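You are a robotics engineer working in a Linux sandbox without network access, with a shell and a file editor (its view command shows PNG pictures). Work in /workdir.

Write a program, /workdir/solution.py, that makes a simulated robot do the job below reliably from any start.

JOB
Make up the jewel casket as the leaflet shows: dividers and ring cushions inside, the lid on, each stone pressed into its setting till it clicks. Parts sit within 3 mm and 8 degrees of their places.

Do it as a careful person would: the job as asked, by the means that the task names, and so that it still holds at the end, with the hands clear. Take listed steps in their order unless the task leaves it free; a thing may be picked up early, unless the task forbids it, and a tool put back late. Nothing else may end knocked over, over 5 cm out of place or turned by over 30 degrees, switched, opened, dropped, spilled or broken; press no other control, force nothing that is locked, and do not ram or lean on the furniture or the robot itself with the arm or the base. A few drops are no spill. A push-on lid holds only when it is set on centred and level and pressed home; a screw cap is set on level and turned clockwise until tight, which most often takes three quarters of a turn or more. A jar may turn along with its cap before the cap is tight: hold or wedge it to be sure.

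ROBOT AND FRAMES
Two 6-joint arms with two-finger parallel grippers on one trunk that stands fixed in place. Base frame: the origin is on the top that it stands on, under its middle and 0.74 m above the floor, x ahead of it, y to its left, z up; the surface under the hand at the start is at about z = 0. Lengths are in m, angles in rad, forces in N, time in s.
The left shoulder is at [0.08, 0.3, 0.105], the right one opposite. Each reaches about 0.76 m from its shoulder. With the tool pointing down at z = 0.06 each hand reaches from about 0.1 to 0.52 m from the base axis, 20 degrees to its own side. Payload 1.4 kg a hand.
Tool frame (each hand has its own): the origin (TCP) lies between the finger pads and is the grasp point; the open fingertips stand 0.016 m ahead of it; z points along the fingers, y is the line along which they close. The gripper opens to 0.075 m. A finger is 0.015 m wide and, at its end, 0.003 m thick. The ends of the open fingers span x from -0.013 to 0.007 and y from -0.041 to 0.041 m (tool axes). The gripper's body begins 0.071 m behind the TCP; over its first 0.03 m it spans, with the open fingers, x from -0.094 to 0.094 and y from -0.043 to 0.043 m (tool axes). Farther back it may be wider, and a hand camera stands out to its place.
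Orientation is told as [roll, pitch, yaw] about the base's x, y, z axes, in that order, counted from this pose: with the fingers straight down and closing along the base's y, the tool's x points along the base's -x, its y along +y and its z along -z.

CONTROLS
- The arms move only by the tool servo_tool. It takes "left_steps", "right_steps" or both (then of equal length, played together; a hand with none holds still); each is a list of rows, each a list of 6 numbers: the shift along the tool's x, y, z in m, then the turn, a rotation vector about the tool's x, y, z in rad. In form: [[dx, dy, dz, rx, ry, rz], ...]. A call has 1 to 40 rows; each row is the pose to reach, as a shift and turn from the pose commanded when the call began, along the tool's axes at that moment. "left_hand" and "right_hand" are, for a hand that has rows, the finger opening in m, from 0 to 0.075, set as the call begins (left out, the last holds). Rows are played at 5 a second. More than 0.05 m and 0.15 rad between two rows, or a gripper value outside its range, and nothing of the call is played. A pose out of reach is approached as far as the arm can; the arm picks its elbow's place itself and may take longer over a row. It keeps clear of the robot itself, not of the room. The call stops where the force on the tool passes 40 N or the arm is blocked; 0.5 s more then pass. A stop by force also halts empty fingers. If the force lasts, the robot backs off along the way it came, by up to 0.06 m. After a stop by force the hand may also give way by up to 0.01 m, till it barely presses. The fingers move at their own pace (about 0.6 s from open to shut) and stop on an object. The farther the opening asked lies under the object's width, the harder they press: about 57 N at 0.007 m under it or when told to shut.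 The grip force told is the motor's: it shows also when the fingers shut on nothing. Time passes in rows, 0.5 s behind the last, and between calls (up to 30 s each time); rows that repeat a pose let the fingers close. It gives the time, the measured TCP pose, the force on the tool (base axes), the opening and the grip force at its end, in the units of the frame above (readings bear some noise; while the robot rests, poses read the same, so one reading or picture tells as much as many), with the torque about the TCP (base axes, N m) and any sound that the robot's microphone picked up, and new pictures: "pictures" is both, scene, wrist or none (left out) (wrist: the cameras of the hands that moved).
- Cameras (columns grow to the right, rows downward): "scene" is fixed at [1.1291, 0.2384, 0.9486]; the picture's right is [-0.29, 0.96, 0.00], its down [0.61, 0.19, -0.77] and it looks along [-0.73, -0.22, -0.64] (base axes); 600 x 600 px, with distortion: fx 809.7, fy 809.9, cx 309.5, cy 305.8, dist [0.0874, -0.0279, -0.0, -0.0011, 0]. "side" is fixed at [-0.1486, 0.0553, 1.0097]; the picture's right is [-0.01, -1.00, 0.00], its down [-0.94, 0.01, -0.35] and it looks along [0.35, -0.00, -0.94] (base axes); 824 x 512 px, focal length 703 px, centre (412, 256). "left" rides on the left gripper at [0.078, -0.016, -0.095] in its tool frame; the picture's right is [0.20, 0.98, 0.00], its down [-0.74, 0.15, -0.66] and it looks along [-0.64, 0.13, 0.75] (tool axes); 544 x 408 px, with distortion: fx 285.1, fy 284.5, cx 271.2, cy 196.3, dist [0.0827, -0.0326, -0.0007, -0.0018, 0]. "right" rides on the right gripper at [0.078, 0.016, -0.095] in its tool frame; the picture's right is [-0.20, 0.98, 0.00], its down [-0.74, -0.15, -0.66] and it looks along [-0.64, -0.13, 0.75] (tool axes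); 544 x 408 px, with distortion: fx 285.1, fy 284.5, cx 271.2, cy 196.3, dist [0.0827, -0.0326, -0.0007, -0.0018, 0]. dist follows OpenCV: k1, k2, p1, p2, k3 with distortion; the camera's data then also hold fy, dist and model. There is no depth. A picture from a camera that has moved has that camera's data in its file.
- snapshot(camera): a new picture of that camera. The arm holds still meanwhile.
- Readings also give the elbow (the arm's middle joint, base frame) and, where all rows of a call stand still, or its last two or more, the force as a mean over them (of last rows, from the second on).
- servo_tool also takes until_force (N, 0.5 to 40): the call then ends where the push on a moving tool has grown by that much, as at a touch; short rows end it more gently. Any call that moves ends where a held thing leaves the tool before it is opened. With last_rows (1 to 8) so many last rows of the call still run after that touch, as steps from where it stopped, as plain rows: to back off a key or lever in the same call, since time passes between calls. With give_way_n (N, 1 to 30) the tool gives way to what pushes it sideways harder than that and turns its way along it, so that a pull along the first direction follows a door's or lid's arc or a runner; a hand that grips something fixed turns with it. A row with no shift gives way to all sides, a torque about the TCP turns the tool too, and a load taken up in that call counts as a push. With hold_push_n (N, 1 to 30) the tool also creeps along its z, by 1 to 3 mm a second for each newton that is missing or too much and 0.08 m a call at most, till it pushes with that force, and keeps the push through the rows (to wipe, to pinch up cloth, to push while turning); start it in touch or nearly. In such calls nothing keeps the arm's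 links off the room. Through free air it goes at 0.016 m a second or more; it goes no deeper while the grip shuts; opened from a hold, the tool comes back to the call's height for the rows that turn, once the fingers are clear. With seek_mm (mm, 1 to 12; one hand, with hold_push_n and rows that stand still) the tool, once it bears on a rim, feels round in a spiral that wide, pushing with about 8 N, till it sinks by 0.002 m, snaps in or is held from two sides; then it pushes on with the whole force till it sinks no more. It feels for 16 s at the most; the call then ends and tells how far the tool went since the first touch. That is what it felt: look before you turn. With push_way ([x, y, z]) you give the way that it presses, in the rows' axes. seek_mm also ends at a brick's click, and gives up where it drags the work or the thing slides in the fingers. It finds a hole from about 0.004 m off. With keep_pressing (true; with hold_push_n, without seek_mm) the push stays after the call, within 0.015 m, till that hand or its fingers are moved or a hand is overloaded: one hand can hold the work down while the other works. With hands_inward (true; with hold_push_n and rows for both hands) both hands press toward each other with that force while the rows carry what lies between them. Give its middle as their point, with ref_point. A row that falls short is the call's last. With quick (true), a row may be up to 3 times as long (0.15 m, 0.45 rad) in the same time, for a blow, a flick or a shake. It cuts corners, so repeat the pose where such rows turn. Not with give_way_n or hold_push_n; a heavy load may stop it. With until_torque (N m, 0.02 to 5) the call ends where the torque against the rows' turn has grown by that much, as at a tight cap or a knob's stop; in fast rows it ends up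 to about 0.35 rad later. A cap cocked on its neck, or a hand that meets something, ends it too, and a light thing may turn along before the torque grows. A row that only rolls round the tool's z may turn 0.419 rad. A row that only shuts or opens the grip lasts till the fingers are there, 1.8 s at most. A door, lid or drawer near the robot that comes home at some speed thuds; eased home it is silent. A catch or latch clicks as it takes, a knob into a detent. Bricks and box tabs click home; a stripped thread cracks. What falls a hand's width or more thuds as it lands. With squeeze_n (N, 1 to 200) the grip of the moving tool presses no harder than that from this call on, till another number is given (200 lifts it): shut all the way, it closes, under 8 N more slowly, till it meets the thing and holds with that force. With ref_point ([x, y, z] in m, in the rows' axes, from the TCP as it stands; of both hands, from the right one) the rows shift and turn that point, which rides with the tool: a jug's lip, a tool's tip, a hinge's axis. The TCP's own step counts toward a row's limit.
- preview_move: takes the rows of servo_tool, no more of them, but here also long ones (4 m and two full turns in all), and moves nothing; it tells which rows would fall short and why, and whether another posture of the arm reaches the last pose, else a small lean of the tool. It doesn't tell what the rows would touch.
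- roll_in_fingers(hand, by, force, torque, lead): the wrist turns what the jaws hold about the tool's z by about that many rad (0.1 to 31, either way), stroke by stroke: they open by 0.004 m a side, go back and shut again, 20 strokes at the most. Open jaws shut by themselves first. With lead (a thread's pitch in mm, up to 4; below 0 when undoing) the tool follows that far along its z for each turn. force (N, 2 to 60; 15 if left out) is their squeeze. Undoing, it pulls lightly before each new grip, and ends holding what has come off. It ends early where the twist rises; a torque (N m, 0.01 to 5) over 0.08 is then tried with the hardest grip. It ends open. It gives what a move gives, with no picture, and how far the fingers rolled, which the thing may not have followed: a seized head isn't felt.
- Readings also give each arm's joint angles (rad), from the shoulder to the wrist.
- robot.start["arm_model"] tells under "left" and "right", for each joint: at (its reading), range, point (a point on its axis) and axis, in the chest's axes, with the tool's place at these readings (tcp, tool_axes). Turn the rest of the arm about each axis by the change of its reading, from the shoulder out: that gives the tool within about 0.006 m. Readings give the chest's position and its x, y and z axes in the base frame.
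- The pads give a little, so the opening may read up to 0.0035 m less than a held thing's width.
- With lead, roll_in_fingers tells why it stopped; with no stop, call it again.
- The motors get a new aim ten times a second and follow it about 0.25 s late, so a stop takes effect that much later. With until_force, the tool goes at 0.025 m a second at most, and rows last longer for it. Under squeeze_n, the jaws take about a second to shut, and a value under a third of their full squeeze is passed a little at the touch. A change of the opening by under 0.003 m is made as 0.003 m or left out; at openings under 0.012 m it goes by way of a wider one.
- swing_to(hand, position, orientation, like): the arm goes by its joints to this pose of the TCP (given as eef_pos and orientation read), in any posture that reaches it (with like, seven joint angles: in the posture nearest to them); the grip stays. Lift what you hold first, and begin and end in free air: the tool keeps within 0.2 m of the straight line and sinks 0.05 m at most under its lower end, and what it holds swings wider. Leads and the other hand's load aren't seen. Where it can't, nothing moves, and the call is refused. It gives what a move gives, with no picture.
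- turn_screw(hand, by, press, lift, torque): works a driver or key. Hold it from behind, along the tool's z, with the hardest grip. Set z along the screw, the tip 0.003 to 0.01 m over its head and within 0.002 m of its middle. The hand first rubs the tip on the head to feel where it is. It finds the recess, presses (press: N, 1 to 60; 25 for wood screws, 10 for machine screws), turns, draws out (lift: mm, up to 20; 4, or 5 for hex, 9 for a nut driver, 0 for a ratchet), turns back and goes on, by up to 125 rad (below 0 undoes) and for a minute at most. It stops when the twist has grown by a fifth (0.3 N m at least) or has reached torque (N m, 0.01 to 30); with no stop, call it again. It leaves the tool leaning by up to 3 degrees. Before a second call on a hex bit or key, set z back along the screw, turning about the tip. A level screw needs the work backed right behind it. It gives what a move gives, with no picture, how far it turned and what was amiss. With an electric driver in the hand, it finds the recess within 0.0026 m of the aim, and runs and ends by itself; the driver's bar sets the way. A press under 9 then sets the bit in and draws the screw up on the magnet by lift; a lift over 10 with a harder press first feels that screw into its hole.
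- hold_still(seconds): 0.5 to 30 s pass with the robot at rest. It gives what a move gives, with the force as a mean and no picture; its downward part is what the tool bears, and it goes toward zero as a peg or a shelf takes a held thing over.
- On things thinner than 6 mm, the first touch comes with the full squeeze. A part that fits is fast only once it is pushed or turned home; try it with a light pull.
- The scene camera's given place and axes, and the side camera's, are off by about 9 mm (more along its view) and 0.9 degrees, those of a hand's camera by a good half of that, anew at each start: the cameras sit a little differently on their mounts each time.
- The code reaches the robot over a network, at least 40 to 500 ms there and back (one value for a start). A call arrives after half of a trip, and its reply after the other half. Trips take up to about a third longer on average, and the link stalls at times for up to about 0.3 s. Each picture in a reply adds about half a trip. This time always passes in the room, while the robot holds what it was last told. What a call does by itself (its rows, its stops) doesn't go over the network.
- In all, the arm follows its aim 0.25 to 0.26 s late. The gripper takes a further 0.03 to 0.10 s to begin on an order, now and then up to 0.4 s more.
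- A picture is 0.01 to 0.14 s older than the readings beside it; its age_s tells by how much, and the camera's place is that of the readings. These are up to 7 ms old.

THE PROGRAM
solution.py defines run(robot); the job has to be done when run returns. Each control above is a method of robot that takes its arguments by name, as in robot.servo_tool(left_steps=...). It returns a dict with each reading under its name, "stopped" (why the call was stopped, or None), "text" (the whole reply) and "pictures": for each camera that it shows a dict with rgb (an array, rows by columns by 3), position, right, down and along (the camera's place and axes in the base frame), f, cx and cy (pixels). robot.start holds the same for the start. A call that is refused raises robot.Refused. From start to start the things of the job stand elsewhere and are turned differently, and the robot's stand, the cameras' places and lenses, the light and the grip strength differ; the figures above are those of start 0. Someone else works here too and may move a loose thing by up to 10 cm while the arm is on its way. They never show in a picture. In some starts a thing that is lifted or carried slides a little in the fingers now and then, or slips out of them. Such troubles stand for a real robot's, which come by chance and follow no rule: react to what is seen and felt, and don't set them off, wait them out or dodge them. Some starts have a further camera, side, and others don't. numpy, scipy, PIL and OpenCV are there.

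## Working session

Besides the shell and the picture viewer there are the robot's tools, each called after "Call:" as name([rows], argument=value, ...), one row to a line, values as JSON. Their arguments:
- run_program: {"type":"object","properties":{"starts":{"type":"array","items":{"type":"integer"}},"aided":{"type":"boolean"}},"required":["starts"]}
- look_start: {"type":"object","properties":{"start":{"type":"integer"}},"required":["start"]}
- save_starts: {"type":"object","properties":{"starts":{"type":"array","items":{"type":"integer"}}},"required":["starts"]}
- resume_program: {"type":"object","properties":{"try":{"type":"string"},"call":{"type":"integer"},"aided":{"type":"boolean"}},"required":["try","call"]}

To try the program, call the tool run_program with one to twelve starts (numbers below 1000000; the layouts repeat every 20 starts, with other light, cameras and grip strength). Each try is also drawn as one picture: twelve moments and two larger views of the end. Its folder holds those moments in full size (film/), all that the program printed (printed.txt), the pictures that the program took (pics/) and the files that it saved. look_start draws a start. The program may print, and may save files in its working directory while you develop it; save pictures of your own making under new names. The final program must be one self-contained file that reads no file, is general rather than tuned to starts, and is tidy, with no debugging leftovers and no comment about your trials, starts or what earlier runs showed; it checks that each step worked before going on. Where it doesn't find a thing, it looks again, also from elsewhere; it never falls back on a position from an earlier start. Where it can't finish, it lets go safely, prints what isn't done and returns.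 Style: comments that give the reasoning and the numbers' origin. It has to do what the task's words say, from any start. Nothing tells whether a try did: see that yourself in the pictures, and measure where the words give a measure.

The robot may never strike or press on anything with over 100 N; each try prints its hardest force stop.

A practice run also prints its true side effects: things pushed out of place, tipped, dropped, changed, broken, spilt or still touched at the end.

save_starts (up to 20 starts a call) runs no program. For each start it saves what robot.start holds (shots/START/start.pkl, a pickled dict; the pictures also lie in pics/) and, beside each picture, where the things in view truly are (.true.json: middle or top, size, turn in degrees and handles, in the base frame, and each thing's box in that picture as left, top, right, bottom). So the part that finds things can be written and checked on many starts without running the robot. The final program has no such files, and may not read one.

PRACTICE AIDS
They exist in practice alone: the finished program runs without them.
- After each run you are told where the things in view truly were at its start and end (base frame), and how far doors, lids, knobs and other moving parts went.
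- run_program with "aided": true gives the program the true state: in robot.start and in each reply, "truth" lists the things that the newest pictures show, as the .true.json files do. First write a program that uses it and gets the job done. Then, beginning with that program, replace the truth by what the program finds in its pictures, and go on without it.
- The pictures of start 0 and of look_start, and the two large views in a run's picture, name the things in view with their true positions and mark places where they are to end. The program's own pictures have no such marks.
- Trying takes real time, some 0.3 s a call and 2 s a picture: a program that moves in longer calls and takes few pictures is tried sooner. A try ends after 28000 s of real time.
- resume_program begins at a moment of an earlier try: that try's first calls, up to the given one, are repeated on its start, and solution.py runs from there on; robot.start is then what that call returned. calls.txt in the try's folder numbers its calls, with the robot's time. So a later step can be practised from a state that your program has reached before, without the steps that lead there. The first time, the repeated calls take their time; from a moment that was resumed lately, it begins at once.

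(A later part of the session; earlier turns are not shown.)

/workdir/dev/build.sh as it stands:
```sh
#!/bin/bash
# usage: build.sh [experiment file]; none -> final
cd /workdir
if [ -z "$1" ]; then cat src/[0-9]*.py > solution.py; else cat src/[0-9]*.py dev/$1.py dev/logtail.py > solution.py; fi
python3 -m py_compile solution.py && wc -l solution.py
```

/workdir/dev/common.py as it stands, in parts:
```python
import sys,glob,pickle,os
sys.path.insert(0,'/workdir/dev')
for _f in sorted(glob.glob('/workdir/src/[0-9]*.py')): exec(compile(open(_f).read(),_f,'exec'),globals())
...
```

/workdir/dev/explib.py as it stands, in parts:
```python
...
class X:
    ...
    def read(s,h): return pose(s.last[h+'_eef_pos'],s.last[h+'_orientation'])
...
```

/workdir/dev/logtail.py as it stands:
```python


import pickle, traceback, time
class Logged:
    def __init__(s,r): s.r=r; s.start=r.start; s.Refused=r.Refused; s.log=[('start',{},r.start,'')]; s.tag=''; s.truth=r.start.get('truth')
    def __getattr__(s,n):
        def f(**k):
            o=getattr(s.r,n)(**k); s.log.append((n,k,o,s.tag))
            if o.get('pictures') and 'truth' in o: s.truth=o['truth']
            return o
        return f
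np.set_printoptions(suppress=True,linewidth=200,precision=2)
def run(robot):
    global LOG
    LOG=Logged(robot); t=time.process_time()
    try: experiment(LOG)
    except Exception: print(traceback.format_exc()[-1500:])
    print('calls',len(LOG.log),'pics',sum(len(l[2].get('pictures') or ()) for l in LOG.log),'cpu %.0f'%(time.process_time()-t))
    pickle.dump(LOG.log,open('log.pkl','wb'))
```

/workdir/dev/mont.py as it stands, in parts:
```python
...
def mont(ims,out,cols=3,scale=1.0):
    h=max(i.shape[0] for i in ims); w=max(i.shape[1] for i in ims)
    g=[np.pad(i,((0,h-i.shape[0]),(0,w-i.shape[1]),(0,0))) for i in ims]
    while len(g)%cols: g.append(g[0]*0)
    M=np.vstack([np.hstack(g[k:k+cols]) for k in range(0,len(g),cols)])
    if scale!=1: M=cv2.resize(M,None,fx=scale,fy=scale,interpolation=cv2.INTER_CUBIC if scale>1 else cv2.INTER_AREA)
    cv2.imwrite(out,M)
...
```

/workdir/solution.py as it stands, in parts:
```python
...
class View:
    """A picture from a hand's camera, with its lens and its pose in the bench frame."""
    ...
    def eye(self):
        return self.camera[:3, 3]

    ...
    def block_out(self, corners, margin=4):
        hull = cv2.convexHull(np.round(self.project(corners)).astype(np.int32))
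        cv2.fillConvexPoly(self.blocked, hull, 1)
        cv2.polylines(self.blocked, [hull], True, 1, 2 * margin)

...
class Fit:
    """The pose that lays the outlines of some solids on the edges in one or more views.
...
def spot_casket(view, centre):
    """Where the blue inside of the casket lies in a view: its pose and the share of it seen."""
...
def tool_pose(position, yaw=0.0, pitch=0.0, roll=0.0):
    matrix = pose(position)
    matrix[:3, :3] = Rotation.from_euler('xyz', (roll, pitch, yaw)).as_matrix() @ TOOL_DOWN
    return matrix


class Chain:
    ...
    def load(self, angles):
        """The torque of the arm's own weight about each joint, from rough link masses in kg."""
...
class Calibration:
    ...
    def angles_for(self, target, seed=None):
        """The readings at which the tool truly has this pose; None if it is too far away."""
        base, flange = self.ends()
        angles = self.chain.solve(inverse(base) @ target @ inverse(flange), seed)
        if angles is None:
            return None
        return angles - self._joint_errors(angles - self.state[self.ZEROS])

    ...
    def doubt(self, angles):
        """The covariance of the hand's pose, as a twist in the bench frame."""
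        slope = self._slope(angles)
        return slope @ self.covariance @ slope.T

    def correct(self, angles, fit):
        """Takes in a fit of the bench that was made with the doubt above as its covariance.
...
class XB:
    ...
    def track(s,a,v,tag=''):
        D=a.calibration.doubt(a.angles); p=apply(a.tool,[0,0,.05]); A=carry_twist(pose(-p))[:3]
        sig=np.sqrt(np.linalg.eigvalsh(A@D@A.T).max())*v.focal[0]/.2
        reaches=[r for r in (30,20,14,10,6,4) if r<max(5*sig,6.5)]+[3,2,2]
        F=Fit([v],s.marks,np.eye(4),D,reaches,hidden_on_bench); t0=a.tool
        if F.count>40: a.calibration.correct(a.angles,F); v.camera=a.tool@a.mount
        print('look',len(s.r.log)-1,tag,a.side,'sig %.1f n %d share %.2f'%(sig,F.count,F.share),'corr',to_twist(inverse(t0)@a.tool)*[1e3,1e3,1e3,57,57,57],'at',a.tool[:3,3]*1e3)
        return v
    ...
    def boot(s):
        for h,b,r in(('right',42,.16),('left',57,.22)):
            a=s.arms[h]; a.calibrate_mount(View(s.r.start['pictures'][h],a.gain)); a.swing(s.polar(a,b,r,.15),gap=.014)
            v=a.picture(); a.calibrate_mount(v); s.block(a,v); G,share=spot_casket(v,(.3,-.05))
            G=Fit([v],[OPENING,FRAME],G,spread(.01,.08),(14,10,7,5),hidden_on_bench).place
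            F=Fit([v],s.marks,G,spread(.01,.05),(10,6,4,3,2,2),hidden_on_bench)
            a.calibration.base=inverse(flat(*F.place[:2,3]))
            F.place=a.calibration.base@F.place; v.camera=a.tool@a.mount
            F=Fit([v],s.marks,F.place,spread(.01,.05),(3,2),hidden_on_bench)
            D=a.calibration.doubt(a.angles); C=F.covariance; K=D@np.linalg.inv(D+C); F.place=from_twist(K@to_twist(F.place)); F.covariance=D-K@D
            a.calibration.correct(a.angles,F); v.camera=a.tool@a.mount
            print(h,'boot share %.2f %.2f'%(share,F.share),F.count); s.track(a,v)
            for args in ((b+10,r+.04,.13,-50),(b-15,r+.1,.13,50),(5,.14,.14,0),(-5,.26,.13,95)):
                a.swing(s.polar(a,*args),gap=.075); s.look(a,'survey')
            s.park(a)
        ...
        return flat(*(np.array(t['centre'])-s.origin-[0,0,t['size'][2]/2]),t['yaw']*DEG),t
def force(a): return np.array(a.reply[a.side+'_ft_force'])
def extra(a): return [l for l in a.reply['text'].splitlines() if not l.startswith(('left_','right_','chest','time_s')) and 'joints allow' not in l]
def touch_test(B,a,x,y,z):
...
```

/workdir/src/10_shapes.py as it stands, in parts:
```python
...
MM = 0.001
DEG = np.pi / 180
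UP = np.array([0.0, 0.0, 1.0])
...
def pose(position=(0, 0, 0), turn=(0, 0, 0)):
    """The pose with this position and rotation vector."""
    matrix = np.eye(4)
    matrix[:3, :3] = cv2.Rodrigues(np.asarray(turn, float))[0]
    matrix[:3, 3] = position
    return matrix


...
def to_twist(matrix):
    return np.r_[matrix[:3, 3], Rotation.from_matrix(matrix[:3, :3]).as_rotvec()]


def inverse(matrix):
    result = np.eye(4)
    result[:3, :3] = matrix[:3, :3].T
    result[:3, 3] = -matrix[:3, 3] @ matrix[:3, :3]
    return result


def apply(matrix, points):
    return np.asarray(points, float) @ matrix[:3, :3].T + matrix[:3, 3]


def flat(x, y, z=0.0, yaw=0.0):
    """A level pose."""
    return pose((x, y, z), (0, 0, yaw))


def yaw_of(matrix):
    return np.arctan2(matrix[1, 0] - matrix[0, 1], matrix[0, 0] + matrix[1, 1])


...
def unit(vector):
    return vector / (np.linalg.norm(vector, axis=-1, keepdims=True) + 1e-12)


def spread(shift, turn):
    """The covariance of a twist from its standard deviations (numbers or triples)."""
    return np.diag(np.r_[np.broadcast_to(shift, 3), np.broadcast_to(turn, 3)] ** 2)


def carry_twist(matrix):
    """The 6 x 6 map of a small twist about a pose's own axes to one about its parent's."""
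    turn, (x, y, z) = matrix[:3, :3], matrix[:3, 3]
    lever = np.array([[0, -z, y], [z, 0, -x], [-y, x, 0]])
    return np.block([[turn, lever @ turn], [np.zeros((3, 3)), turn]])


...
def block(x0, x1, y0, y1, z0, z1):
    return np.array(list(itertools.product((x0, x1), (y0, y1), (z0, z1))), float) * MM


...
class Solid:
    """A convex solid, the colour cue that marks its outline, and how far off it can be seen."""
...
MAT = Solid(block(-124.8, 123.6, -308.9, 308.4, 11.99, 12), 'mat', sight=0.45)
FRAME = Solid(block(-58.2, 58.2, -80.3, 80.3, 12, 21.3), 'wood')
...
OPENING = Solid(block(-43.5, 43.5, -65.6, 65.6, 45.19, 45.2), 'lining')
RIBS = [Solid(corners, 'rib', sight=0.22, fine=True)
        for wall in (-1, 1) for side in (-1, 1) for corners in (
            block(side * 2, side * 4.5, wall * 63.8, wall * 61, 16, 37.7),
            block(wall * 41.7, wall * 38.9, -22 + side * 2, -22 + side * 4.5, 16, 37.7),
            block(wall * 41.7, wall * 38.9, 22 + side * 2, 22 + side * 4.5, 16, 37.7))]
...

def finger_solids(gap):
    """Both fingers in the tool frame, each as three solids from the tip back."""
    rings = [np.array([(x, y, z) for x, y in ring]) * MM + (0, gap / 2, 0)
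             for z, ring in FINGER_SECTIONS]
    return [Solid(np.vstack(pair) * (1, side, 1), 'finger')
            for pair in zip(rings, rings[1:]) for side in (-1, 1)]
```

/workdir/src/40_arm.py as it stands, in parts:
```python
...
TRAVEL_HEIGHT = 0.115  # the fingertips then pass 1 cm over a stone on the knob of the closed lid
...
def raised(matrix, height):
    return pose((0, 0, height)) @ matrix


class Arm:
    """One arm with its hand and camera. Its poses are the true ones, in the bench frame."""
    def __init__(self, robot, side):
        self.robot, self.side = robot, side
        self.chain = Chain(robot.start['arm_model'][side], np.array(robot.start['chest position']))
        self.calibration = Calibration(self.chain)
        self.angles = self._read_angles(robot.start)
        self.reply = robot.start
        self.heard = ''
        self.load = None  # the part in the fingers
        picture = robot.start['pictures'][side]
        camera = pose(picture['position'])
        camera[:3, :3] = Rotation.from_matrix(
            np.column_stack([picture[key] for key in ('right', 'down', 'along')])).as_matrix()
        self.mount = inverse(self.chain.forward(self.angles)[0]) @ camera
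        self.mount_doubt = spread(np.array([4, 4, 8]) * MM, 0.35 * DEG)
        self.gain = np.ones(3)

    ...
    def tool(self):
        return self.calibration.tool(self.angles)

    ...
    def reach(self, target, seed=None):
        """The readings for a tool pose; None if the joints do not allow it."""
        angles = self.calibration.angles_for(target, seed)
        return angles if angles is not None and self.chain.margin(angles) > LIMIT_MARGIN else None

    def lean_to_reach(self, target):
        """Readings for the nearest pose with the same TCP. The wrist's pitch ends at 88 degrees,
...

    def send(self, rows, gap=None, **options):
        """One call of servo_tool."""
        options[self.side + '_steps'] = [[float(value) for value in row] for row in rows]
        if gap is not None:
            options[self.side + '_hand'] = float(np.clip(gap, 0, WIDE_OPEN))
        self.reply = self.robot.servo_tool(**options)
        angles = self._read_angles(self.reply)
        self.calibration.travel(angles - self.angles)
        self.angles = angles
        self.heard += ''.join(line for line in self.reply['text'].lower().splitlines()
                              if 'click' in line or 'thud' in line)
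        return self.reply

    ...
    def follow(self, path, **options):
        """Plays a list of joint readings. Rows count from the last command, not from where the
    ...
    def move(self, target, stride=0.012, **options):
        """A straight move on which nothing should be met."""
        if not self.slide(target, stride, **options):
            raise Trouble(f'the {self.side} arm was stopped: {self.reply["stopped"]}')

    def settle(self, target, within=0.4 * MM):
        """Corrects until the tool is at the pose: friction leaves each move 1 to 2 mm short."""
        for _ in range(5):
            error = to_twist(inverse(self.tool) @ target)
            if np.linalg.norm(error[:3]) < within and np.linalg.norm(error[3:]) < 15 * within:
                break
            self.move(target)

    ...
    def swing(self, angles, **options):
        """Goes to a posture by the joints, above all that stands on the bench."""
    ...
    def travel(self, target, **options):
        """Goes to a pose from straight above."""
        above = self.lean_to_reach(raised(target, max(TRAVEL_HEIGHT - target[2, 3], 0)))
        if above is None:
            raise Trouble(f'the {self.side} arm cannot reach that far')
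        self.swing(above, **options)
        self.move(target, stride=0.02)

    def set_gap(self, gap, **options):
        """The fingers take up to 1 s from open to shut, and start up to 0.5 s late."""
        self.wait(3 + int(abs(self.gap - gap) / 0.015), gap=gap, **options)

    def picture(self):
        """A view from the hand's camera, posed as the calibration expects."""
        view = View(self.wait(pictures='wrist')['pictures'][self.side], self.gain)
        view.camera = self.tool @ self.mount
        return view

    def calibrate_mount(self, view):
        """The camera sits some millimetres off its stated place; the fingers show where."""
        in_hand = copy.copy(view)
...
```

View /workdir/tmp/m.png

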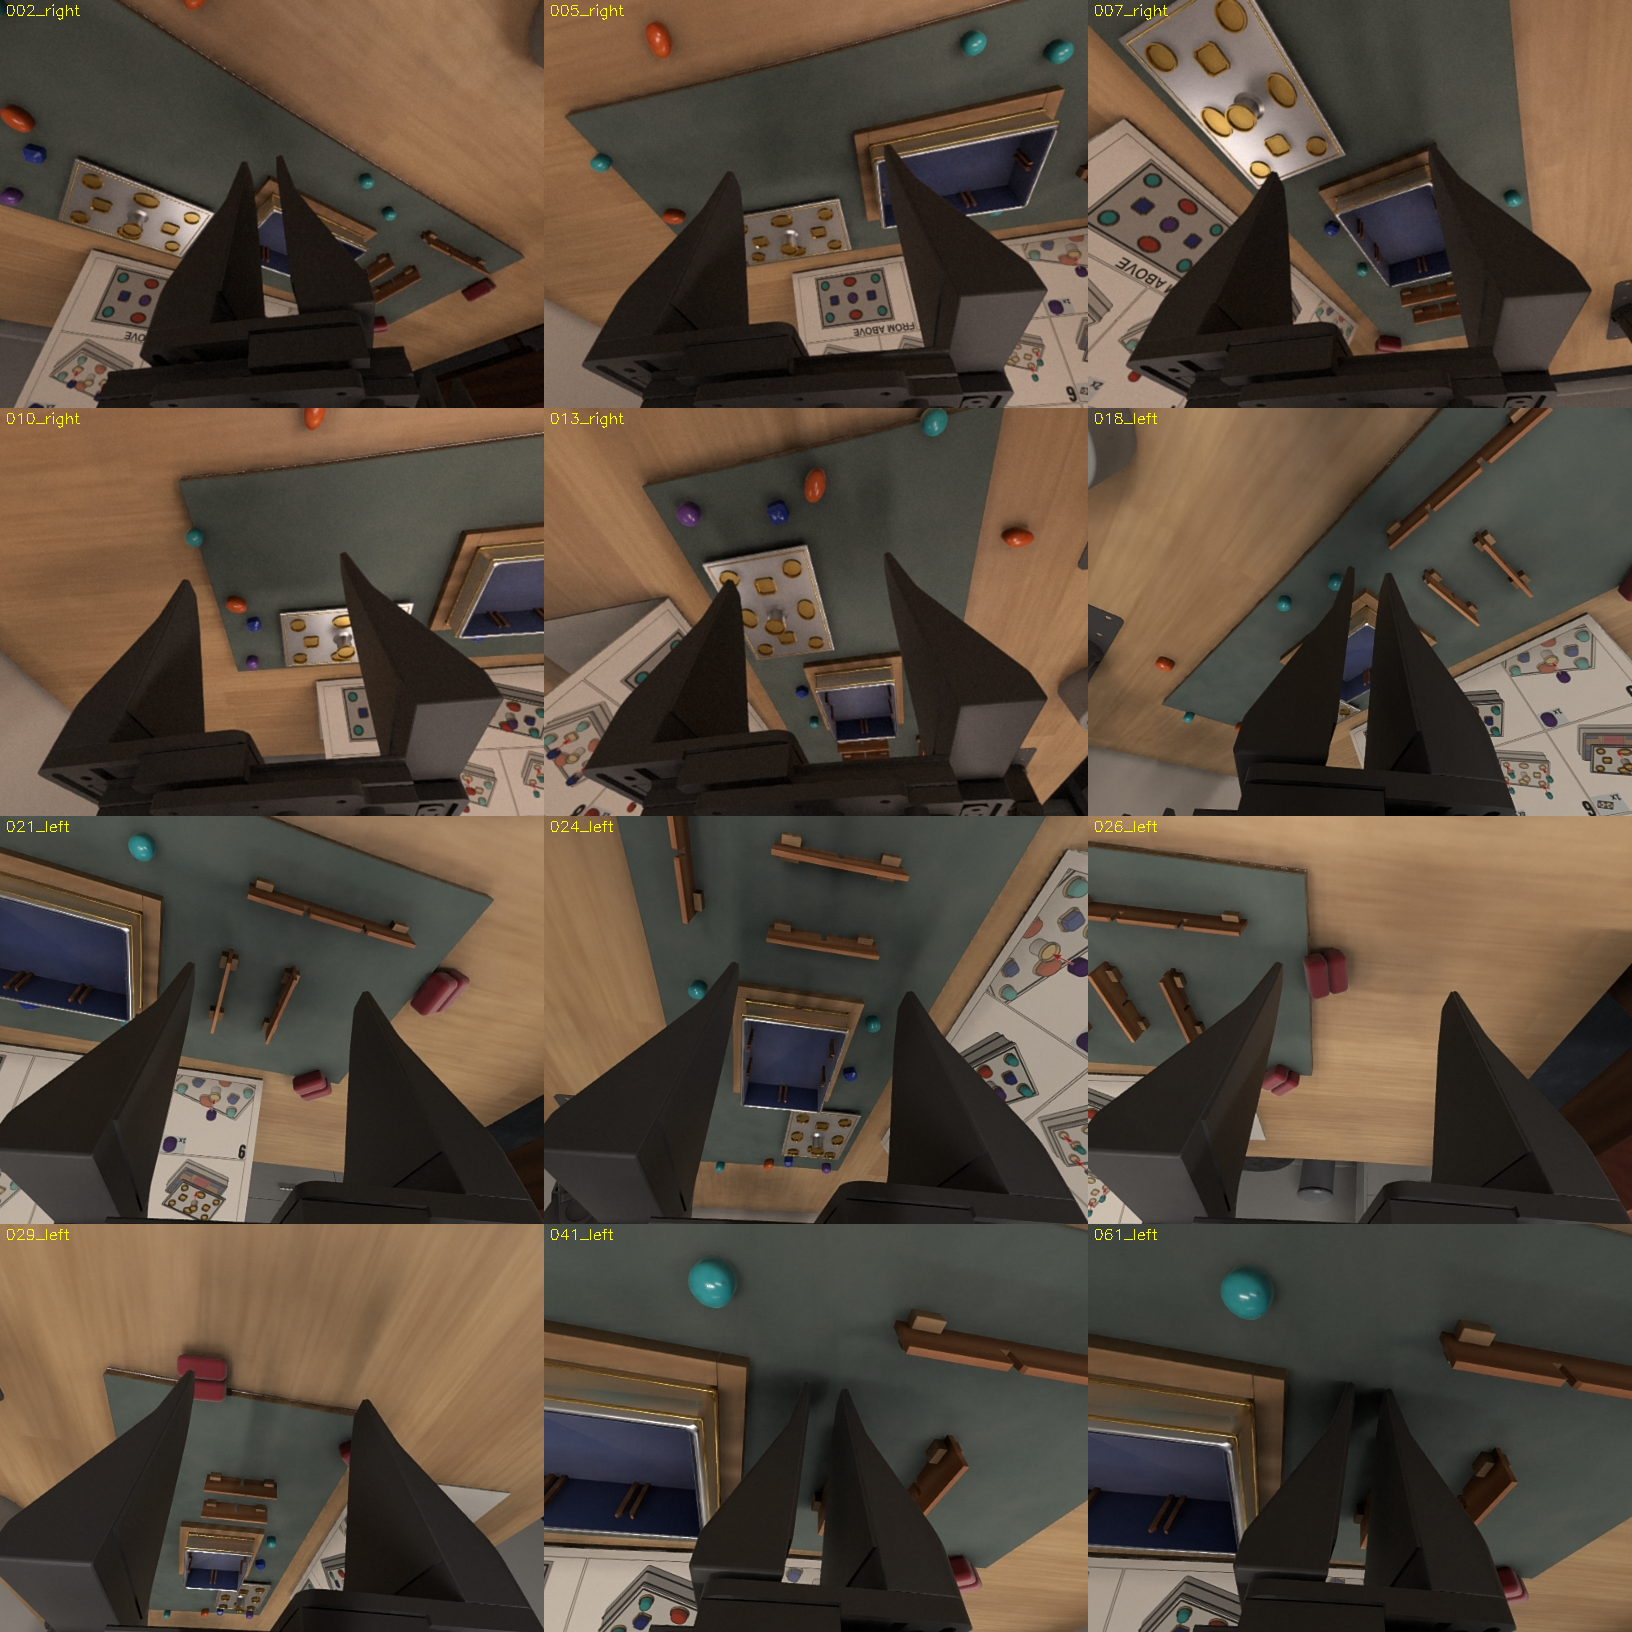

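```bash
cd /workdir
python3 - <<'EOF'
p='/workdir/src/40_arm.py'
s=open(p).read()
s=s.replace('''    def send(self, rows''','''    def aim_at(self, point, distance, roll=0.0):
        """Readings that point the fingers at a point from this far, as upright as possible.
        The camera's clearest view is of what lies that way."""
        outward = point - self.foot
        heading = np.arctan2(outward[1], outward[0]) + roll
        for lean in np.arange(0, 55, 5) * DEG:
            place = (pose(point, unit(np.cross(outward, UP)) * lean)
                     @ tool_pose(UP * distance, heading))
            angles = self.reach(place)
            if angles is not None and place[2, 3] > TRAVEL_HEIGHT - 5 * MM:
                return angles
        return None

    def send(self, rows''')
s=s.replace('''        view.camera = self.tool @ self.mount
        return view
''','''        view.camera = self.tool @ self.mount
        for corners in [solid.corners for solid in finger_solids(self.gap)] + [HAND_FACE]:
            view.block_out(apply(self.tool, corners))
        return view
''')
open(p,'w').write(s)
p='/workdir/src/10_shapes.py'
s=open(p).read()
s=s.replace('''

def finger_solids''','''HAND_FACE = block(-94, 0, -60, 60, -72, -66)  # the part of the gripper's body that the camera sees


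def finger_solids''')
open(p,'w').write(s)
EOF
cat > dev/xb.py <<'EOF'


DIV=[Solid(block(-86.5,-83.5,136.5,263.5,12,34),'wood')]+[Solid(block(-31.5,51.5,y-1.5,y+1.5,12,34),'wood') for y in(135,190)]
class XB:
    def __init__(s,robot):
        s.r=robot; s.arms={h:Arm(robot,h) for h in('left','right')}; s.marks=[MAT,FRAME,OPENING]+RIBS
        s.T={}; s.upd(robot.start['truth'])
        s.origin=np.array([t for t in robot.start['truth'] if 'long' in t['name']][0]['centre'])+[.085,-.2,-.023]
    def upd(s,T):
        for t in T:
            L=s.T.setdefault(t['name'],[])
            if not any(np.linalg.norm(np.subtract(t['centre'],u['centre']))<.008 for u in L): L.append(t)
    def look(s,a,tag='',mount=False):
        s.r.tag=tag; v=a.picture()
        if mount: a.calibrate_mount(v)
        if a.load is not None: v.block_out(apply(a.tool@a.load[1],a.load[0]))
        return s.track(a,v,tag)
    def track(s,a,v,tag=''):
        D=a.calibration.doubt(a.angles); p=apply(a.tool,[0,0,.05]); A=carry_twist(pose(-p))[:3]
        sig=np.sqrt(np.linalg.eigvalsh(A@D@A.T).max())*v.focal[0]/.2
        reaches=[r for r in (20,14,10,6,4) if r<max(5*sig,6.5)]+[3,2,2]
        F=Fit([v],s.marks,np.eye(4),D,reaches,hidden_on_bench); t0=a.tool
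        if F.count>40: a.calibration.correct(a.angles,F); v.camera=a.tool@a.mount
        print('look',len(s.r.log)-1,tag,a.side,'sig %.1f n %d share %.2f'%(sig,F.count,F.share),'corr',to_twist(inverse(t0)@a.tool)*[1e3,1e3,1e3,57,57,57],'at',a.tool[:3,3]*1e3)
        return v
    def boot(s,sides=('right','left')):
        guess=np.array([.29,-.07,0])
        for h in sides:
            a=s.arms[h]; sg=1 if h=='right' else -1; a.calibrate_mount(View(s.r.start['pictures'][h],a.gain))
            for k in range(4):
                a.swing(a.aim_at(guess,.17)); v=a.picture(); a.calibrate_mount(v); G,share=spot_casket(v,(.3,-.05))
                F=Fit([v],[OPENING,FRAME],G,spread(.01,.08),(14,10,7,5,3),hidden_on_bench); print(h,'boot share %.2f %.2f'%(share,F.share),F.count)
                if share>.15: guess=G[:3,3]
                if share>.6 and F.share>.5: break
            G=F.place; o=apply(G,[0,0,.03]); a.calibration.base=inverse(flat(o[0],o[1],0,yaw_of(G))); v.camera=a.tool@a.mount
            s.track(a,v)
            for k,(x,y,d,r) in enumerate(((-.03,-.06,.14,-60),(0,-.1,.15,60),(-.05,-.27,.16,0),(.02,-.04,.13,0))):
                q=a.aim_at(np.array([x,y*sg,0]),d,r*sg*DEG)
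                if q is not None: a.swing(q,gap=.075 if k<3 else .014); s.look(a,'survey',mount=True)
            print(h,'mount',a.mount[:3,3]*1e3,np.sqrt(np.diag(a.mount_doubt))*1e3)
            s.park(a)
    def park(s,a):
        sg=1 if a.side=='right' else -1
        a.swing(a.lean_to_reach(tool_pose(a.foot+[.18,-sg*.09,.15],-sg*.45)))
    def place(s,name,k=0):
        t=s.T[[n for n in s.T if name in n][0]][k]
        return flat(*(np.array(t['centre'])-s.origin-[0,0,t['size'][2]/2]),t['yaw']*DEG),t
    def true(s,name):
        return [(np.round((np.array(t['centre'])-s.origin)*1e3).tolist(),t['yaw'],t['tilt']) for t in s.r.truth if name in t['name']]
def force(a): return np.array(a.reply[a.side+'_ft_force'])
def extra(a): return [l for l in a.reply['text'].splitlines() if not l.startswith(('left_','right_','chest','time_s')) and 'joints allow' not in l]
def show(a,tag=''): print('  ',tag,a.tool[:3,3]*1e3,'rot',to_twist(a.tool@pose(turn=(0,np.pi,0)))[3:]/DEG,'F',force(a),'gap %.1f'%(a.gap*1e3),a.reply[a.side+'_gripper_force'],a.reply['stopped'] or '',*extra(a))
def touch_test(B,a,x,y,z):
    a.travel(tool_pose([x,y,z+.03]),gap=.014); a.settle(tool_pose([x,y,z+.02])); B.look(a,'touch')
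    for k in range(5):
        a.send([[0,0,.002,0,0,0]]*3); show(a)
    B.look(a,'touched')
def choose(a,cands):
    ok=[c for c in cands if all(a.reach(t) is not None for t in c)]
    return max(ok,key=lambda c:min(a.chain.limits[5,1]-abs(a.reach(t)[5]) for t in c))
def pick(B,a,G,place,corners,opening,tag):
    a.travel(raised(G,.035),gap=opening); B.look(a,tag+' hover'); a.settle(raised(G,.02)); a.move(G,stride=.007); a.settle(G); B.look(a,tag+' at')
    a.set_gap(0); show(a,'gripped'); H=inverse(a.tool)@place; a.load=(corners,H); B.look(a,tag+' gripped')
    a.move(raised(a.tool,.03),stride=.008); show(a,'lifted'); B.look(a,tag+' lifted'); print('   truth',B.true(tag)); return H
def hover(B,a,P,h,tag):
    a.travel(raised(P,h+.012)); B.look(a,tag+' over'); a.settle(raised(P,h)); B.look(a,tag+' hover'); a.settle(raised(P,h)); show(a,'hover'); print('   want',P[:3,3]*1e3,'truth',B.true(tag))
def sink(B,a,P,over,tag,step=.002):
    z=a.tool[2,3]
    while z>P[2,3]-over:
        z-=step; T=P.copy(); T[2,3]=a.tool[2,3]-step; a.follow([a.calibration.angles_for(T,a.angles)]*2); show(a,'z %.1f'%((a.tool[2,3]-P[2,3])*1e3))
        if force(a)[2]>20 or a.reply['stopped']: break
    B.look(a,tag+' down'); print('   truth',B.true(tag))
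def release(B,a,gap,tag):
    a.set_gap(gap); show(a,'released'); a.load=None; a.move(raised(a.tool,.035),stride=.008); B.look(a,tag+' after'); print('   truth',B.true(tag),B.true('body'))
EOF
cat > dev/x2.py <<'EOF'
def experiment(robot):
    B=XB(robot); B.boot(('left',))
    a=B.arms['left']; touch_test(B,a,-.04,.105,.012)
    TIP=.015
    P,t=B.place('long'); P=flat(-.085,.2,.012,np.pi/2); goal=flat(0,0,.016,np.pi/2)
    G,Q=choose(a,[(P@g,goal@flat(0,0,0,s)@g) for y in(0,np.pi) for s in(0,np.pi) for g in[tool_pose([0,0,.022-.009+TIP],y)]])
    H=pick(B,a,G,P,block(-63.5,63.5,-1.5,1.5,0,22),.02,'long'); 
    hover(B,a,Q,.034,'long'); sink(B,a,Q,.006,'long'); release(B,a,.014,'long')
    for y0,y1 in((.135,-.022),(.19,.022)):
        P=flat(.01,y0,.012,0); goal=flat(0,y1,.016,0)
        G,Q=choose(a,[(P@g,goal@flat(0,0,0,s)@g) for s in(0,np.pi) for g in[tool_pose([.013,0,.022-.009+TIP],0),tool_pose([-.013,0,.022-.009+TIP],np.pi)]])
        H=pick(B,a,G,P,block(-41.5,41.5,-1.5,1.5,0,22),.02,'short'); 
        hover(B,a,Q,.034,'short'); sink(B,a,Q,.006,'short'); release(B,a,.014,'short')
    B.park(a)
EOF
cat dev/xb.py dev/x2.py > dev/x.py; dev/build.sh x
```

```text
900 solution.py
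```

Call:
run_program(starts=[0], aided=true)

```text
start 0: the program ran to its end; ended at 268 s after 203 calls; force stops 0; side effects: none; picture: runs/007_start0/film.png
truly, at the start (base frame, m): long divider middle [0.18, 0.202, 0.023], turned -90.0 degrees; short divider middle [0.275, 0.137, 0.023], turned 0.0 degrees; short divider middle [0.275, 0.192, 0.023], turned 0.0 degrees; ring cushion middle [0.319, 0.34, 0.01], turned 5.0 degrees; ring cushion middle [0.373, 0.263, 0.022], turned 162.0 degrees; casket lid middle [0.317, -0.148, 0.027], turned 165.0 degrees; round turquoise stone middle [0.171, -0.193, 0.019], turned -165.0 degrees; round turquoise stone middle [0.12, 0.004, 0.007], turned -2.0 degrees; round turquoise stone middle [0.334, 0.015, 0.019], turned -134.0 degrees; round turquoise stone middle [0.39, -0.327, 0.007], turned 124.0 degrees; oval carnelian stone middle [0.116, -0.094, 0.007], turned 39.0 degrees; oval carnelian stone middle [0.164, -0.317, 0.007], turned 158.0 degrees; square lapis stone middle [0.252, -0.278, 0.019], turned -131.0 degrees; square lapis stone middle [0.357, -0.276, 0.019], turned -128.0 degrees; round amethyst stone middle [0.431, -0.275, 0.008], turned -115.0 degrees; casket leaflet middle [0.511, 0.033, 0.133], turned -90.0 degrees
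truly, at the end (base frame, m): long divider middle [0.273, 0.0, 0.03], turned -90.0 degrees; short divider middle [0.266, -0.029, 0.044], turned -18.0 degrees; short divider middle [0.265, 0.024, 0.038], turned 0.0 degrees; ring cushion middle [0.319, 0.34, 0.01], turned 5.0 degrees; ring cushion middle [0.373, 0.263, 0.022], turned 162.0 degrees; casket lid middle [0.317, -0.148, 0.027], turned 165.0 degrees; round turquoise stone middle [0.171, -0.193, 0.019], turned -165.0 degrees; round turquoise stone middle [0.12, 0.004, 0.007], turned -2.0 degrees; round turquoise stone middle [0.334, 0.015, 0.019], turned -134.0 degrees; round turquoise stone middle [0.39, -0.327, 0.007], turned 124.0 degrees; oval carnelian stone middle [0.116, -0.094, 0.007], turned 39.0 degrees; oval carnelian stone middle [0.164, -0.317, 0.007], turned 158.0 degrees; square lapis stone middle [0.252, -0.278, 0.019], turned -131.0 degrees; square lapis stone middle [0.357, -0.276, 0.019], turned -128.0 degrees; round amethyst stone middle [0.431, -0.275, 0.008], turned -115.0 degrees; casket body middle [0.265, 0.002, 0.029], turned -90.0 degrees
[12.95 21.9  78.5 ] rot [-0.14  0.08 -0.04] F [-0.4  0.8 -1. ] gap 1.9 56.9 
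   want [13. 22. 44.] truth [([1.0, -24.0, 47.0], -2.0, 21), ([1.0, 22.0, 62.0], 0.0, 0)]
   z 33.5 [13.02 21.51 77.52] rot [ 0.03  0.28 -0.04] F [-1.6  0.7 -0.2] gap 1.9 57.4 
   z 30.4 [13.01 22.04 74.43] rot [ 0.1   0.07 -0.05] F [ 0.4 -2.   1.5] gap 1.9 56.7 
   z 28.7 [13.08 22.   72.67] rot [ 0.09  0.07 -0.05] F [-0.1 -0.7 -0.4] gap 1.9 56.8 
   z 27.2 [12.92 22.12 71.17] rot [ 0.09  0.07 -0.05] F [ 0.1 -0.6  0. ] gap 1.9 57.1 
   z 23.7 [12.84 22.29 67.69] rot [ 0.08 -0.03 -0.08] F [-0.1  0.3 -0.2] gap 1.9 57.0 
   z 23.5 [12.99 22.05 67.49] rot [-0.01 -0.04 -0.08] F [0.3 0.6 0.5] gap 1.9 56.8 
   z 21.3 [13.07 22.   65.33] rot [-0.03 -0.05  0.09] F [ 0.  -0.1 -0.4] gap 1.9 57.0 
   z 18.7 [12.87 22.16 62.73] rot [-0.05 -0.13  0.17] F [-0.2  0.1 -0.7] gap 1.9 57.1 
   z 17.1 [13.1  21.99 61.05] rot [-0.17 -0.24  0.17] F [0.6 0.1 0.6] gap 1.9 56.8 
   z 14.8 [13.35 21.64 58.8 ] rot [ 0.08  0.02 -0.05] F [ 2.  -2.2  0.8] gap 1.9 56.9 
   z 13.3 [12.79 22.03 57.29] rot [ 0.08  0.02 -0.05] F [-0.1 -1.   0.8] gap 1.9 56.7 
   z 11.9 [13.17 21.84 55.95] rot [-0.02  0.   -0.09] F [ 0.6 -0.9  0.6] gap 1.9 57.3 
   z 11.6 [13.07 21.97 55.57] rot [-0.13 -0.13 -0.08] F [ 0.6 -0.6  1.5] gap 1.9 57.1 
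   z 11.4 [13.   21.9  55.45] rot [-0.18 -0.14 -0.08] F [ 1.1 -1.2  2.1] gap 1.9 56.9 
   z 11.3 [13.07 21.96 55.32] rot [-0.23 -0.14  0.04] F [ 1.4 -0.2  3.6] gap 1.9 57.3 
   z 11.4 [13.01 22.02 55.42] rot [-0.14 -0.13  0.06] F [0.4 0.5 4.2] gap 1.9 57.1 
   z 11.4 [12.89 22.   55.41] rot [-0.15 -0.13  0.06] F [ 0.6 -0.2  3.9] gap 1.9 56.6 
   z 11.2 [12.78 22.06 55.21] rot [-0.23 -0.13  0.05] F [ 1.4 -1.1  6.3] gap 1.9 56.7 
   z 11.3 [12.88 21.69 55.3 ] rot [-0.05  0.18 -0.04] F [-0.1  0.2  5. ] gap 1.9 57.2 
   z 11.2 [12.85 21.76 55.21] rot [-0.05  0.18 -0.04] F [0.1 0.  6.4] gap 1.9 57.2 
   z 11.0 [12.77 21.9  55.  ] rot [-0.16 -0.03 -0.02] F [ 1.1 -0.6  6.8] gap 1.9 56.9 
look 198 short down left sig 1.0 n 300 share 0.65 corr [-0.06  0.33 -0.31  0.07  0.1  -0.02] at [12.83 22.23 55.32]
   truth [([1.0, -26.0, 46.0], -5.0, 31), ([0.0, 22.0, 38.0], 0.0, 0)]
   released [11.09 24.58 42.67] rot [0.82 0.92 0.03] F [-0.1 -0.1  1.8] gap 13.9 0.0 
look 201 short after left sig 0.7 n 307 share 0.67 corr [-0.21  0.06  0.29 -0.07 -0.08  0.03] at [11.7  23.73 68.41]
   truth [([1.0, -31.0, 44.0], -18.0, 56), ([0.0, 22.0, 38.0], 0.0, 1)] [([0.0, -0.0, 29.0], -90.0, 0)]
calls 204 pics 36 cpu 4
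```

```bash
cd /workdir; cut -c1-170 runs/007_start0/printed.txt | head -130 | grep -v "^   z [23][0-9]\.[0-9]"
```

```text
left boot share 0.20 1.00 39
left boot share 0.77 0.98 114
look 4  left sig 60.7 n 188 share 0.90 corr [ 9.49 -2.47 -6.15 -1.1  -4.17  0.04] at [-14.25  20.49 172.85]
look 6 survey left sig 4.2 n 218 share 0.97 corr [-4.79  0.57  1.92 -0.2  -0.52  0.01] at [-26.92  62.12 139.99]
look 8 survey left sig 2.0 n 250 share 0.97 corr [ 1.07  0.67  0.78  0.2  -0.18 -0.05] at [  0.8  102.12 149.45]
look 10 survey left sig 3.7 n 95 share 0.91 corr [-0.59 -0.66  1.51 -0.14  0.06  0.01] at [-61.91 270.57 159.26]
look 12 survey left sig 1.3 n 244 share 0.85 corr [-0.3   1.62  0.65 -0.19  0.05 -0.  ] at [ 15.74  53.06 129.31]
left mount [ 71.84 -17.59 -91.89] [0.04 0.02 0.06 0.74 1.21 0.84]
look 21 touch left sig 2.2 n 235 share 0.89 corr [-1.22  0.27  0.24 -0.1   0.09  0.11] at [-38.32 105.44  32.3 ]
    [-37.96 104.97  31.27] rot [-0.14 -0.36 -0.13] F [0.2 0.4 0.6] gap 14.4 0.1 
    [-38.13 105.05  29.43] rot [-0.16 -0.42 -0.12] F [ 0.1 -0.1  0.4] gap 14.4 0.1 
    [-38.31 105.    27.5 ] rot [-0.16 -0.39 -0.11] F [ 0.2  0.5 -0.3] gap 14.4 0.1 
    [-38.6  105.31  26.6 ] rot [-0.16 -0.34 -0.04] F [ 0.2 -0.3  1.8] gap 14.4 0.0 
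    [-38.55 105.25  26.5 ] rot [-0.18 -0.43 -0.01] F [ 1.1 -0.7  4.1] gap 14.4 0.0 
look 27 touched left sig 0.6 n 218 share 0.88 corr [ 0.07  0.13  0.04 -0.01  0.01  0.04] at [-38.62 105.37  26.46]
look 31 long hover left sig 1.4 n 86 share 0.92 corr [-0.87 -1.53 -0.75 -0.15 -0.13  0.06] at [-87.25 199.58  76.06]
look 42 long at left sig 1.0 n 67 share 0.91 corr [ 0.07  0.06 -0.07 -0.    0.04 -0.02] at [-84.7  199.93  40.02]
   gripped [-84.77 199.95  40.11] rot [ -0.05  -0.05 -90.05] F [0.1 0.3 0.9] gap 1.9 57.7 
look 44 long gripped left sig 0.6 n 75 share 0.90 corr [-0.07 -0.02 -0.05  0.02  0.03 -0.01] at [-84.8  199.88  40.06]
   lifted [-84.75 200.01  69.14] rot [ -0.01   0.3  -90.04] F [-0.2 -0.5 -0.9] gap 1.9 57.3 
look 46 long lifted left sig 0.8 n 88 share 0.92 corr [-0.17  0.22 -0.15 -0.05 -0.05 -0.01] at [-84.44 199.74  69.3 ]
   truth [([-84.0, 200.0, 52.0], -90.0, 0)]
look 50 long over left sig 1.3 n 465 share 0.82 corr [-0.11  0.66  1.09  0.15  0.04  0.01] at [ 0.4  -1.07 89.98]
look 56 long hover left sig 0.6 n 466 share 0.79 corr [ 0.03 -0.12 -0.05 -0.01 -0.02 -0.07] at [-0.32  0.73 77.09]
   hover [-0.1  -0.13 77.41] rot [ -0.01  -0.11 -89.99] F [-0.9  0.9 -0.8] gap 1.9 56.6 
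   want [ 0.  0. 44.] truth [([-1.0, 1.0, 60.0], -90.0, 1)]
look 82 long down left sig 1.0 n 459 share 0.74 corr [ 0.44  0.46 -0.58 -0.01 -0.05  0.01] at [ 0.24  0.89 65.11]
   truth [([0.0, -0.0, 48.0], -90.0, 8)]
   released [-2.18  4.95 45.02] rot [  0.7    3.34 -89.97] F [-1.1  0.8  0.1] gap 13.9 0.1 
look 85 long after left sig 0.7 n 483 share 0.73 corr [-0.16  0.5   0.41 -0.06  0.02  0.03] at [-1.72  4.53 72.37]
   truth [([0.0, -5.0, 42.0], -90.0, 14)] [([0.0, -0.0, 29.0], -90.0, 0)]
look 89 short hover left sig 1.3 n 171 share 0.81 corr [ 0.22  0.01  0.   -0.02 -0.03  0.1 ] at [ 22.42 136.72  77.59]
look 100 short at left sig 0.9 n 117 share 0.65 corr [-0.14  0.39  0.21 -0.03 -0.03  0.05] at [ 23.1  135.19  40.41]
   gripped [ 23.3  135.02  40.81] rot [ 0.03 -0.07 -0.03] F [-0.5 -0.4  0. ] gap 1.9 57.3 
look 102 short gripped left sig 0.4 n 122 share 0.66 corr [-0.07  0.03 -0.01  0.01 -0.03  0.02] at [ 23.46 135.03  40.84]
   lifted [ 22.55 136.42  68.63] rot [0.19 0.3  0.02] F [-1.3  0.2  0.2] gap 1.9 56.6 
look 104 short lifted left sig 0.7 n 177 share 0.81 corr [ 0.17 -0.04 -0.03  0.   -0.02  0.06] at [ 22.44 136.2   68.58]
   truth [([9.0, 136.0, 51.0], 0.0, 0), ([10.0, 190.0, 23.0], 0.0, 0)]
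look 108 short over left sig 1.2 n 377 share 0.77 corr [ 0.84 -0.26  0.7  -0.11 -0.04 -0.02] at [ 12.66 -23.42  91.52]
look 114 short hover left sig 0.6 n 385 share 0.77 corr [ 1.07  0.   -0.26  0.01  0.13 -0.01] at [ 10.94 -22.36  79.52]
   hover [ 13.85 -22.07  75.05] rot [0.11 0.08 0.04] F [ 1.6 -1.1  1. ] gap 1.9 56.6 
   want [ 13. -22.  44.] truth [([-2.0, -22.0, 62.0], 0.0, 1), ([10.0, 190.0, 23.0], 0.0, 0)]
look 139 short down left sig 1.0 n 371 share 0.74 corr [-0.66 -0.14 -0.64  0.11 -0.15 -0.15] at [ 12.38 -22.33  71.24]
   truth [([0.0, -22.0, 52.0], 0.0, 7), ([10.0, 190.0, 23.0], 0.0, 0)]
   released [ 10.14 -19.78  51.08] rot [1.87 1.91 0.33] F [ 1.5 -1.4  6.1] gap 13.8 0.0 
look 142 short after left sig 0.7 n 347 share 0.73 corr [-0.23 -0.32  0.76  0.01 -0.02  0.  ] at [  7.37 -17.26  71.71]
   truth [([1.0, -21.0, 47.0], 1.0, 15), ([10.0, 190.0, 23.0], 0.0, 0)] [([0.0, -0.0, 29.0], -90.0, 0)]
look 146 short hover left sig 1.2 n 100 share 0.95 corr [-0.1   0.1   0.21 -0.05  0.01  0.11] at [ 21.48 191.11  76.1 ]
look 157 short at left sig 0.9 n 88 share 0.99 corr [-0.09  0.04 -0.19 -0.   -0.   -0.07] at [ 23.   190.19  40.15]
   gripped [ 23.54 189.49  40.82] rot [-0.13 -0.13  0.19] F [-0.9  1.4 -0.2] gap 1.9 56.4 
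look 159 short gripped left sig 0.4 n 85 share 0.89 corr [ 0.02 -0.22  0.04  0.05  0.01  0.02] at [ 23.5  189.33  40.78]
   lifted [ 23.63 189.17  68.18] rot [-0.16 -0.01  0.1 ] F [ 0.4  0.2 -1.2] gap 1.9 56.6 
look 161 short lifted left sig 0.7 n 97 share 0.91 corr [-0.05 -0.06  0.14  0.02  0.02 -0.03] at [ 23.78 189.17  68.  ]
   truth [([1.0, -24.0, 47.0], -2.0, 21), ([11.0, 189.0, 51.0], 0.0, 0)]
look 165 short over left sig 1.1 n 278 share 0.65 corr [ 0.02  0.25  0.28 -0.11 -0.04  0.07] at [12.77 20.5  91.51]
look 171 short hover left sig 0.7 n 293 share 0.66 corr [-0.27  0.13 -0.06 -0.01 -0.04 -0.06] at [14.2  21.94 80.11]
   hover [12.95 21.9  78.5 ] rot [-0.14  0.08 -0.04] F [-0.4  0.8 -1. ] gap 1.9 56.9 
   want [13. 22. 44.] truth [([1.0, -24.0, 47.0], -2.0, 21), ([1.0, 22.0, 62.0], 0.0, 0)]
   z 18.7 [12.87 22.16 62.73] rot [-0.05 -0.13  0.17] F [-0.2  0.1 -0.7] gap 1.9 57.1 
   z 17.1 [13.1  21.99 61.05] rot [-0.17 -0.24  0.17] F [0.6 0.1 0.6] gap 1.9 56.8 
   z 14.8 [13.35 21.64 58.8 ] rot [ 0.08  0.02 -0.05] F [ 2.  -2.2  0.8] gap 1.9 56.9 
   z 13.3 [12.79 22.03 57.29] rot [ 0.08  0.02 -0.05] F [-0.1 -1.   0.8] gap 1.9 56.7 
   z 11.9 [13.17 21.84 55.95] rot [-0.02  0.   -0.09] F [ 0.6 -0.9  0.6] gap 1.9 57.3 
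   z 11.6 [13.07 21.97 55.57] rot [-0.13 -0.13 -0.08] F [ 0.6 -0.6  1.5] gap 1.9 57.1 
   z 11.4 [13.   21.9  55.45] rot [-0.18 -0.14 -0.08] F [ 1.1 -1.2  2.1] gap 1.9 56.9 
   z 11.3 [13.07 21.96 55.32] rot [-0.23 -0.14  0.04] F [ 1.4 -0.2  3.6] gap 1.9 57.3 
   z 11.4 [13.01 22.02 55.42] rot [-0.14 -0.13  0.06] F [0.4 0.5 4.2] gap 1.9 57.1 
   z 11.4 [12.89 22.   55.41] rot [-0.15 -0.13  0.06] F [ 0.6 -0.2  3.9] gap 1.9 56.6 
   z 11.2 [12.78 22.06 55.21] rot [-0.23 -0.13  0.05] F [ 1.4 -1.1  6.3] gap 1.9 56.7 
   z 11.3 [12.88 21.69 55.3 ] rot [-0.05  0.18 -0.04] F [-0.1  0.2  5. ] gap 1.9 57.2 
   z 11.2 [12.85 21.76 55.21] rot [-0.05  0.18 -0.04] F [0.1 0.  6.4] gap 1.9 57.2 
   z 11.0 [12.77 21.9  55.  ] rot [-0.16 -0.03 -0.02] F [ 1.1 -0.6  6.8] gap 1.9 56.9 
look 198 short down left sig 1.0 n 300 share 0.65 corr [-0.06  0.33 -0.31  0.07  0.1  -0.02] at [12.83 22.23 55.32]
   truth [([1.0, -26.0, 46.0], -5.0, 31), ([0.0, 22.0, 38.0], 0.0, 0)]
   released [11.09 24.58 42.67] rot [0.82 0.92 0.03] F [-0.1 -0.1  1.8] gap 13.9 0.0 
look 201 short after left sig 0.7 n 307 share 0.67 corr [-0.21  0.06  0.29 -0.07 -0.08  0.03] at [11.7  23.73 68.41]
   truth [([1.0, -31.0, 44.0], -18.0, 56), ([0.0, 22.0, 38.0], 0.0, 1)] [([0.0, -0.0, 29.0], -90.0, 0)]
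calls 204 pics 36 cpu 4
```

```bash
cd /workdir; cut -c1-120 runs/007_start0/printed.txt | sed -n '28,54p'; cat > dev/pics.py <<'EOF'
import sys,pickle,cv2,numpy as np
sys.path.insert(0,'/workdir/dev');from mont import mont
# pics.py RUN cols scale crop(x0,y0,x1,y1|-) idx...
L=pickle.load(open(f'/workdir/runs/{sys.argv[1]}/log.pkl','rb'));ims=[];s=float(sys.argv[3]);c=(0,0,544,408) if sys.argv[4]=='-' else eval(sys.argv[4])
for i in sys.argv[5:]:
    for h,p in L[int(i)][2]['pictures'].items():
        im=cv2.resize((255*(p['rgb'][c[1]:c[3],c[0]:c[2],::-1]/255.)**.75).astype('uint8'),None,fx=s,fy=s,interpolation=cv2.INTER_CUBIC if s>=1 else cv2.INTER_AREA);cv2.putText(im,f'{i} {L[int(i)][3]}',(3,13),0,.45,(0,255,255),1);ims.append(im)
mont(ims,'/workdir/tmp/m.png',int(sys.argv[2]))
EOF
python3 dev/pics.py 007_start0 3 1.3 "(70,0,470,300)" 44 56 82 85 171 198
```

```text
   z 31.5 [ 0.06 -0.62 75.48] rot [  0.01   0.05 -90.02] F [-1.1  2.6 -1.3] gap 1.9 57.0 
   z 30.2 [ 0.29 -0.81 74.23] rot [ -0.    -0.04 -89.99] F [ 0.3 -0.3 -0.5] gap 1.9 56.6 
   z 29.8 [ 0.35 -0.54 73.8 ] rot [ -0.1   -0.44 -89.98] F [ 0.6 -0.8  1.5] gap 1.9 57.1 
   z 29.6 [ 0.03 -0.41 73.58] rot [ -0.29  -0.66 -90.12] F [-0.2  0.1  2. ] gap 1.9 57.1 
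   z 29.8 [ 0.16 -0.56 73.84] rot [ -0.17  -0.41 -90.11] F [-0.4 -0.1  2. ] gap 1.9 57.7 
   z 29.9 [-0.12 -0.65 73.91] rot [ -0.17  -0.24 -89.82] F [-0.2  1.3  3.2] gap 1.9 56.7 
   z 29.8 [ 0.15 -0.46 73.82] rot [ -0.11  -0.31 -89.82] F [-0.1  0.6  3.5] gap 1.9 57.2 
   z 29.8 [ 0.21 -0.49 73.81] rot [ -0.08  -0.15 -90.1 ] F [-0.7  0.9  4.3] gap 1.9 57.2 
   z 29.2 [ 0.25 -0.48 73.16] rot [ -0.02  -0.21 -90.08] F [-0.3  0.8  5.2] gap 1.9 57.0 
   z 27.8 [ 0.34 -0.21 71.79] rot [ -0.01  -0.21 -90.11] F [0.2 0.2 4.8] gap 1.9 57.3 
   z 25.0 [-0.09  0.48 69.03] rot [  0.01  -0.16 -89.85] F [-0.5  0.6  4.4] gap 1.9 56.9 
   z 24.9 [-0.01  0.34 68.91] rot [  0.12   0.33 -89.92] F [-1.7  3.1  5.5] gap 1.9 57.1 
   z 24.7 [-0.52  0.39 68.73] rot [  0.    -0.31 -90.  ] F [ 1.5 -1.2  7.5] gap 1.9 56.9 
   z 24.5 [ 0.12  0.31 68.52] rot [ -0.01  -0.14 -89.94] F [-1.3  1.5  6.1] gap 1.9 57.3 
   z 24.4 [-0.02  0.18 68.44] rot [  0.02  -0.1  -89.99] F [-1.   1.6  7.1] gap 1.9 57.0 
   z 24.1 [-0.01  0.2  68.08] rot [ -0.07  -0.13 -90.01] F [0.2 0.5 8.7] gap 1.9 57.2 
   z 20.7 [-0.44  0.35 64.73] rot [  0.01   0.04 -90.01] F [-1.6  2.2  7.3] gap 1.9 57.1 
   z 20.6 [-0.2   0.57 64.61] rot [  0.04   0.   -90.  ] F [-1.8  1.   9.7] gap 1.9 56.5 
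   z 20.5 [-0.21  0.44 64.52] rot [  0.04   0.   -90.03] F [-0.1  1.7  8.8] gap 1.9 56.8 
look 82 long down left sig 1.0 n 459 share 0.74 corr [ 0.44  0.46 -0.58 -0.01 -0.05  0.01] at [ 0.24  0.89 65.11]
   truth [([0.0, -0.0, 48.0], -90.0, 8)]
   released [-2.18  4.95 45.02] rot [  0.7    3.34 -89.97] F [-1.1  0.8  0.1] gap 13.9 0.1 
look 85 long after left sig 0.7 n 483 share 0.73 corr [-0.16  0.5   0.41 -0.06  0.02  0.03] at [-1.72  4.53 72.37]
   truth [([0.0, -5.0, 42.0], -90.0, 14)] [([0.0, -0.0, 29.0], -90.0, 0)]
look 89 short hover left sig 1.3 n 171 share 0.81 corr [ 0.22  0.01  0.   -0.02 -0.03  0.1 ] at [ 22.42 136.72  77.59]
look 100 short at left sig 0.9 n 117 share 0.65 corr [-0.14  0.39  0.21 -0.03 -0.03  0.05] at [ 23.1  135.19  40.41]
   gripped [ 23.3  135.02  40.81] rot [ 0.03 -0.07 -0.03] F [-0.5 -0.4  0. ] gap 1.9 57.3 
```

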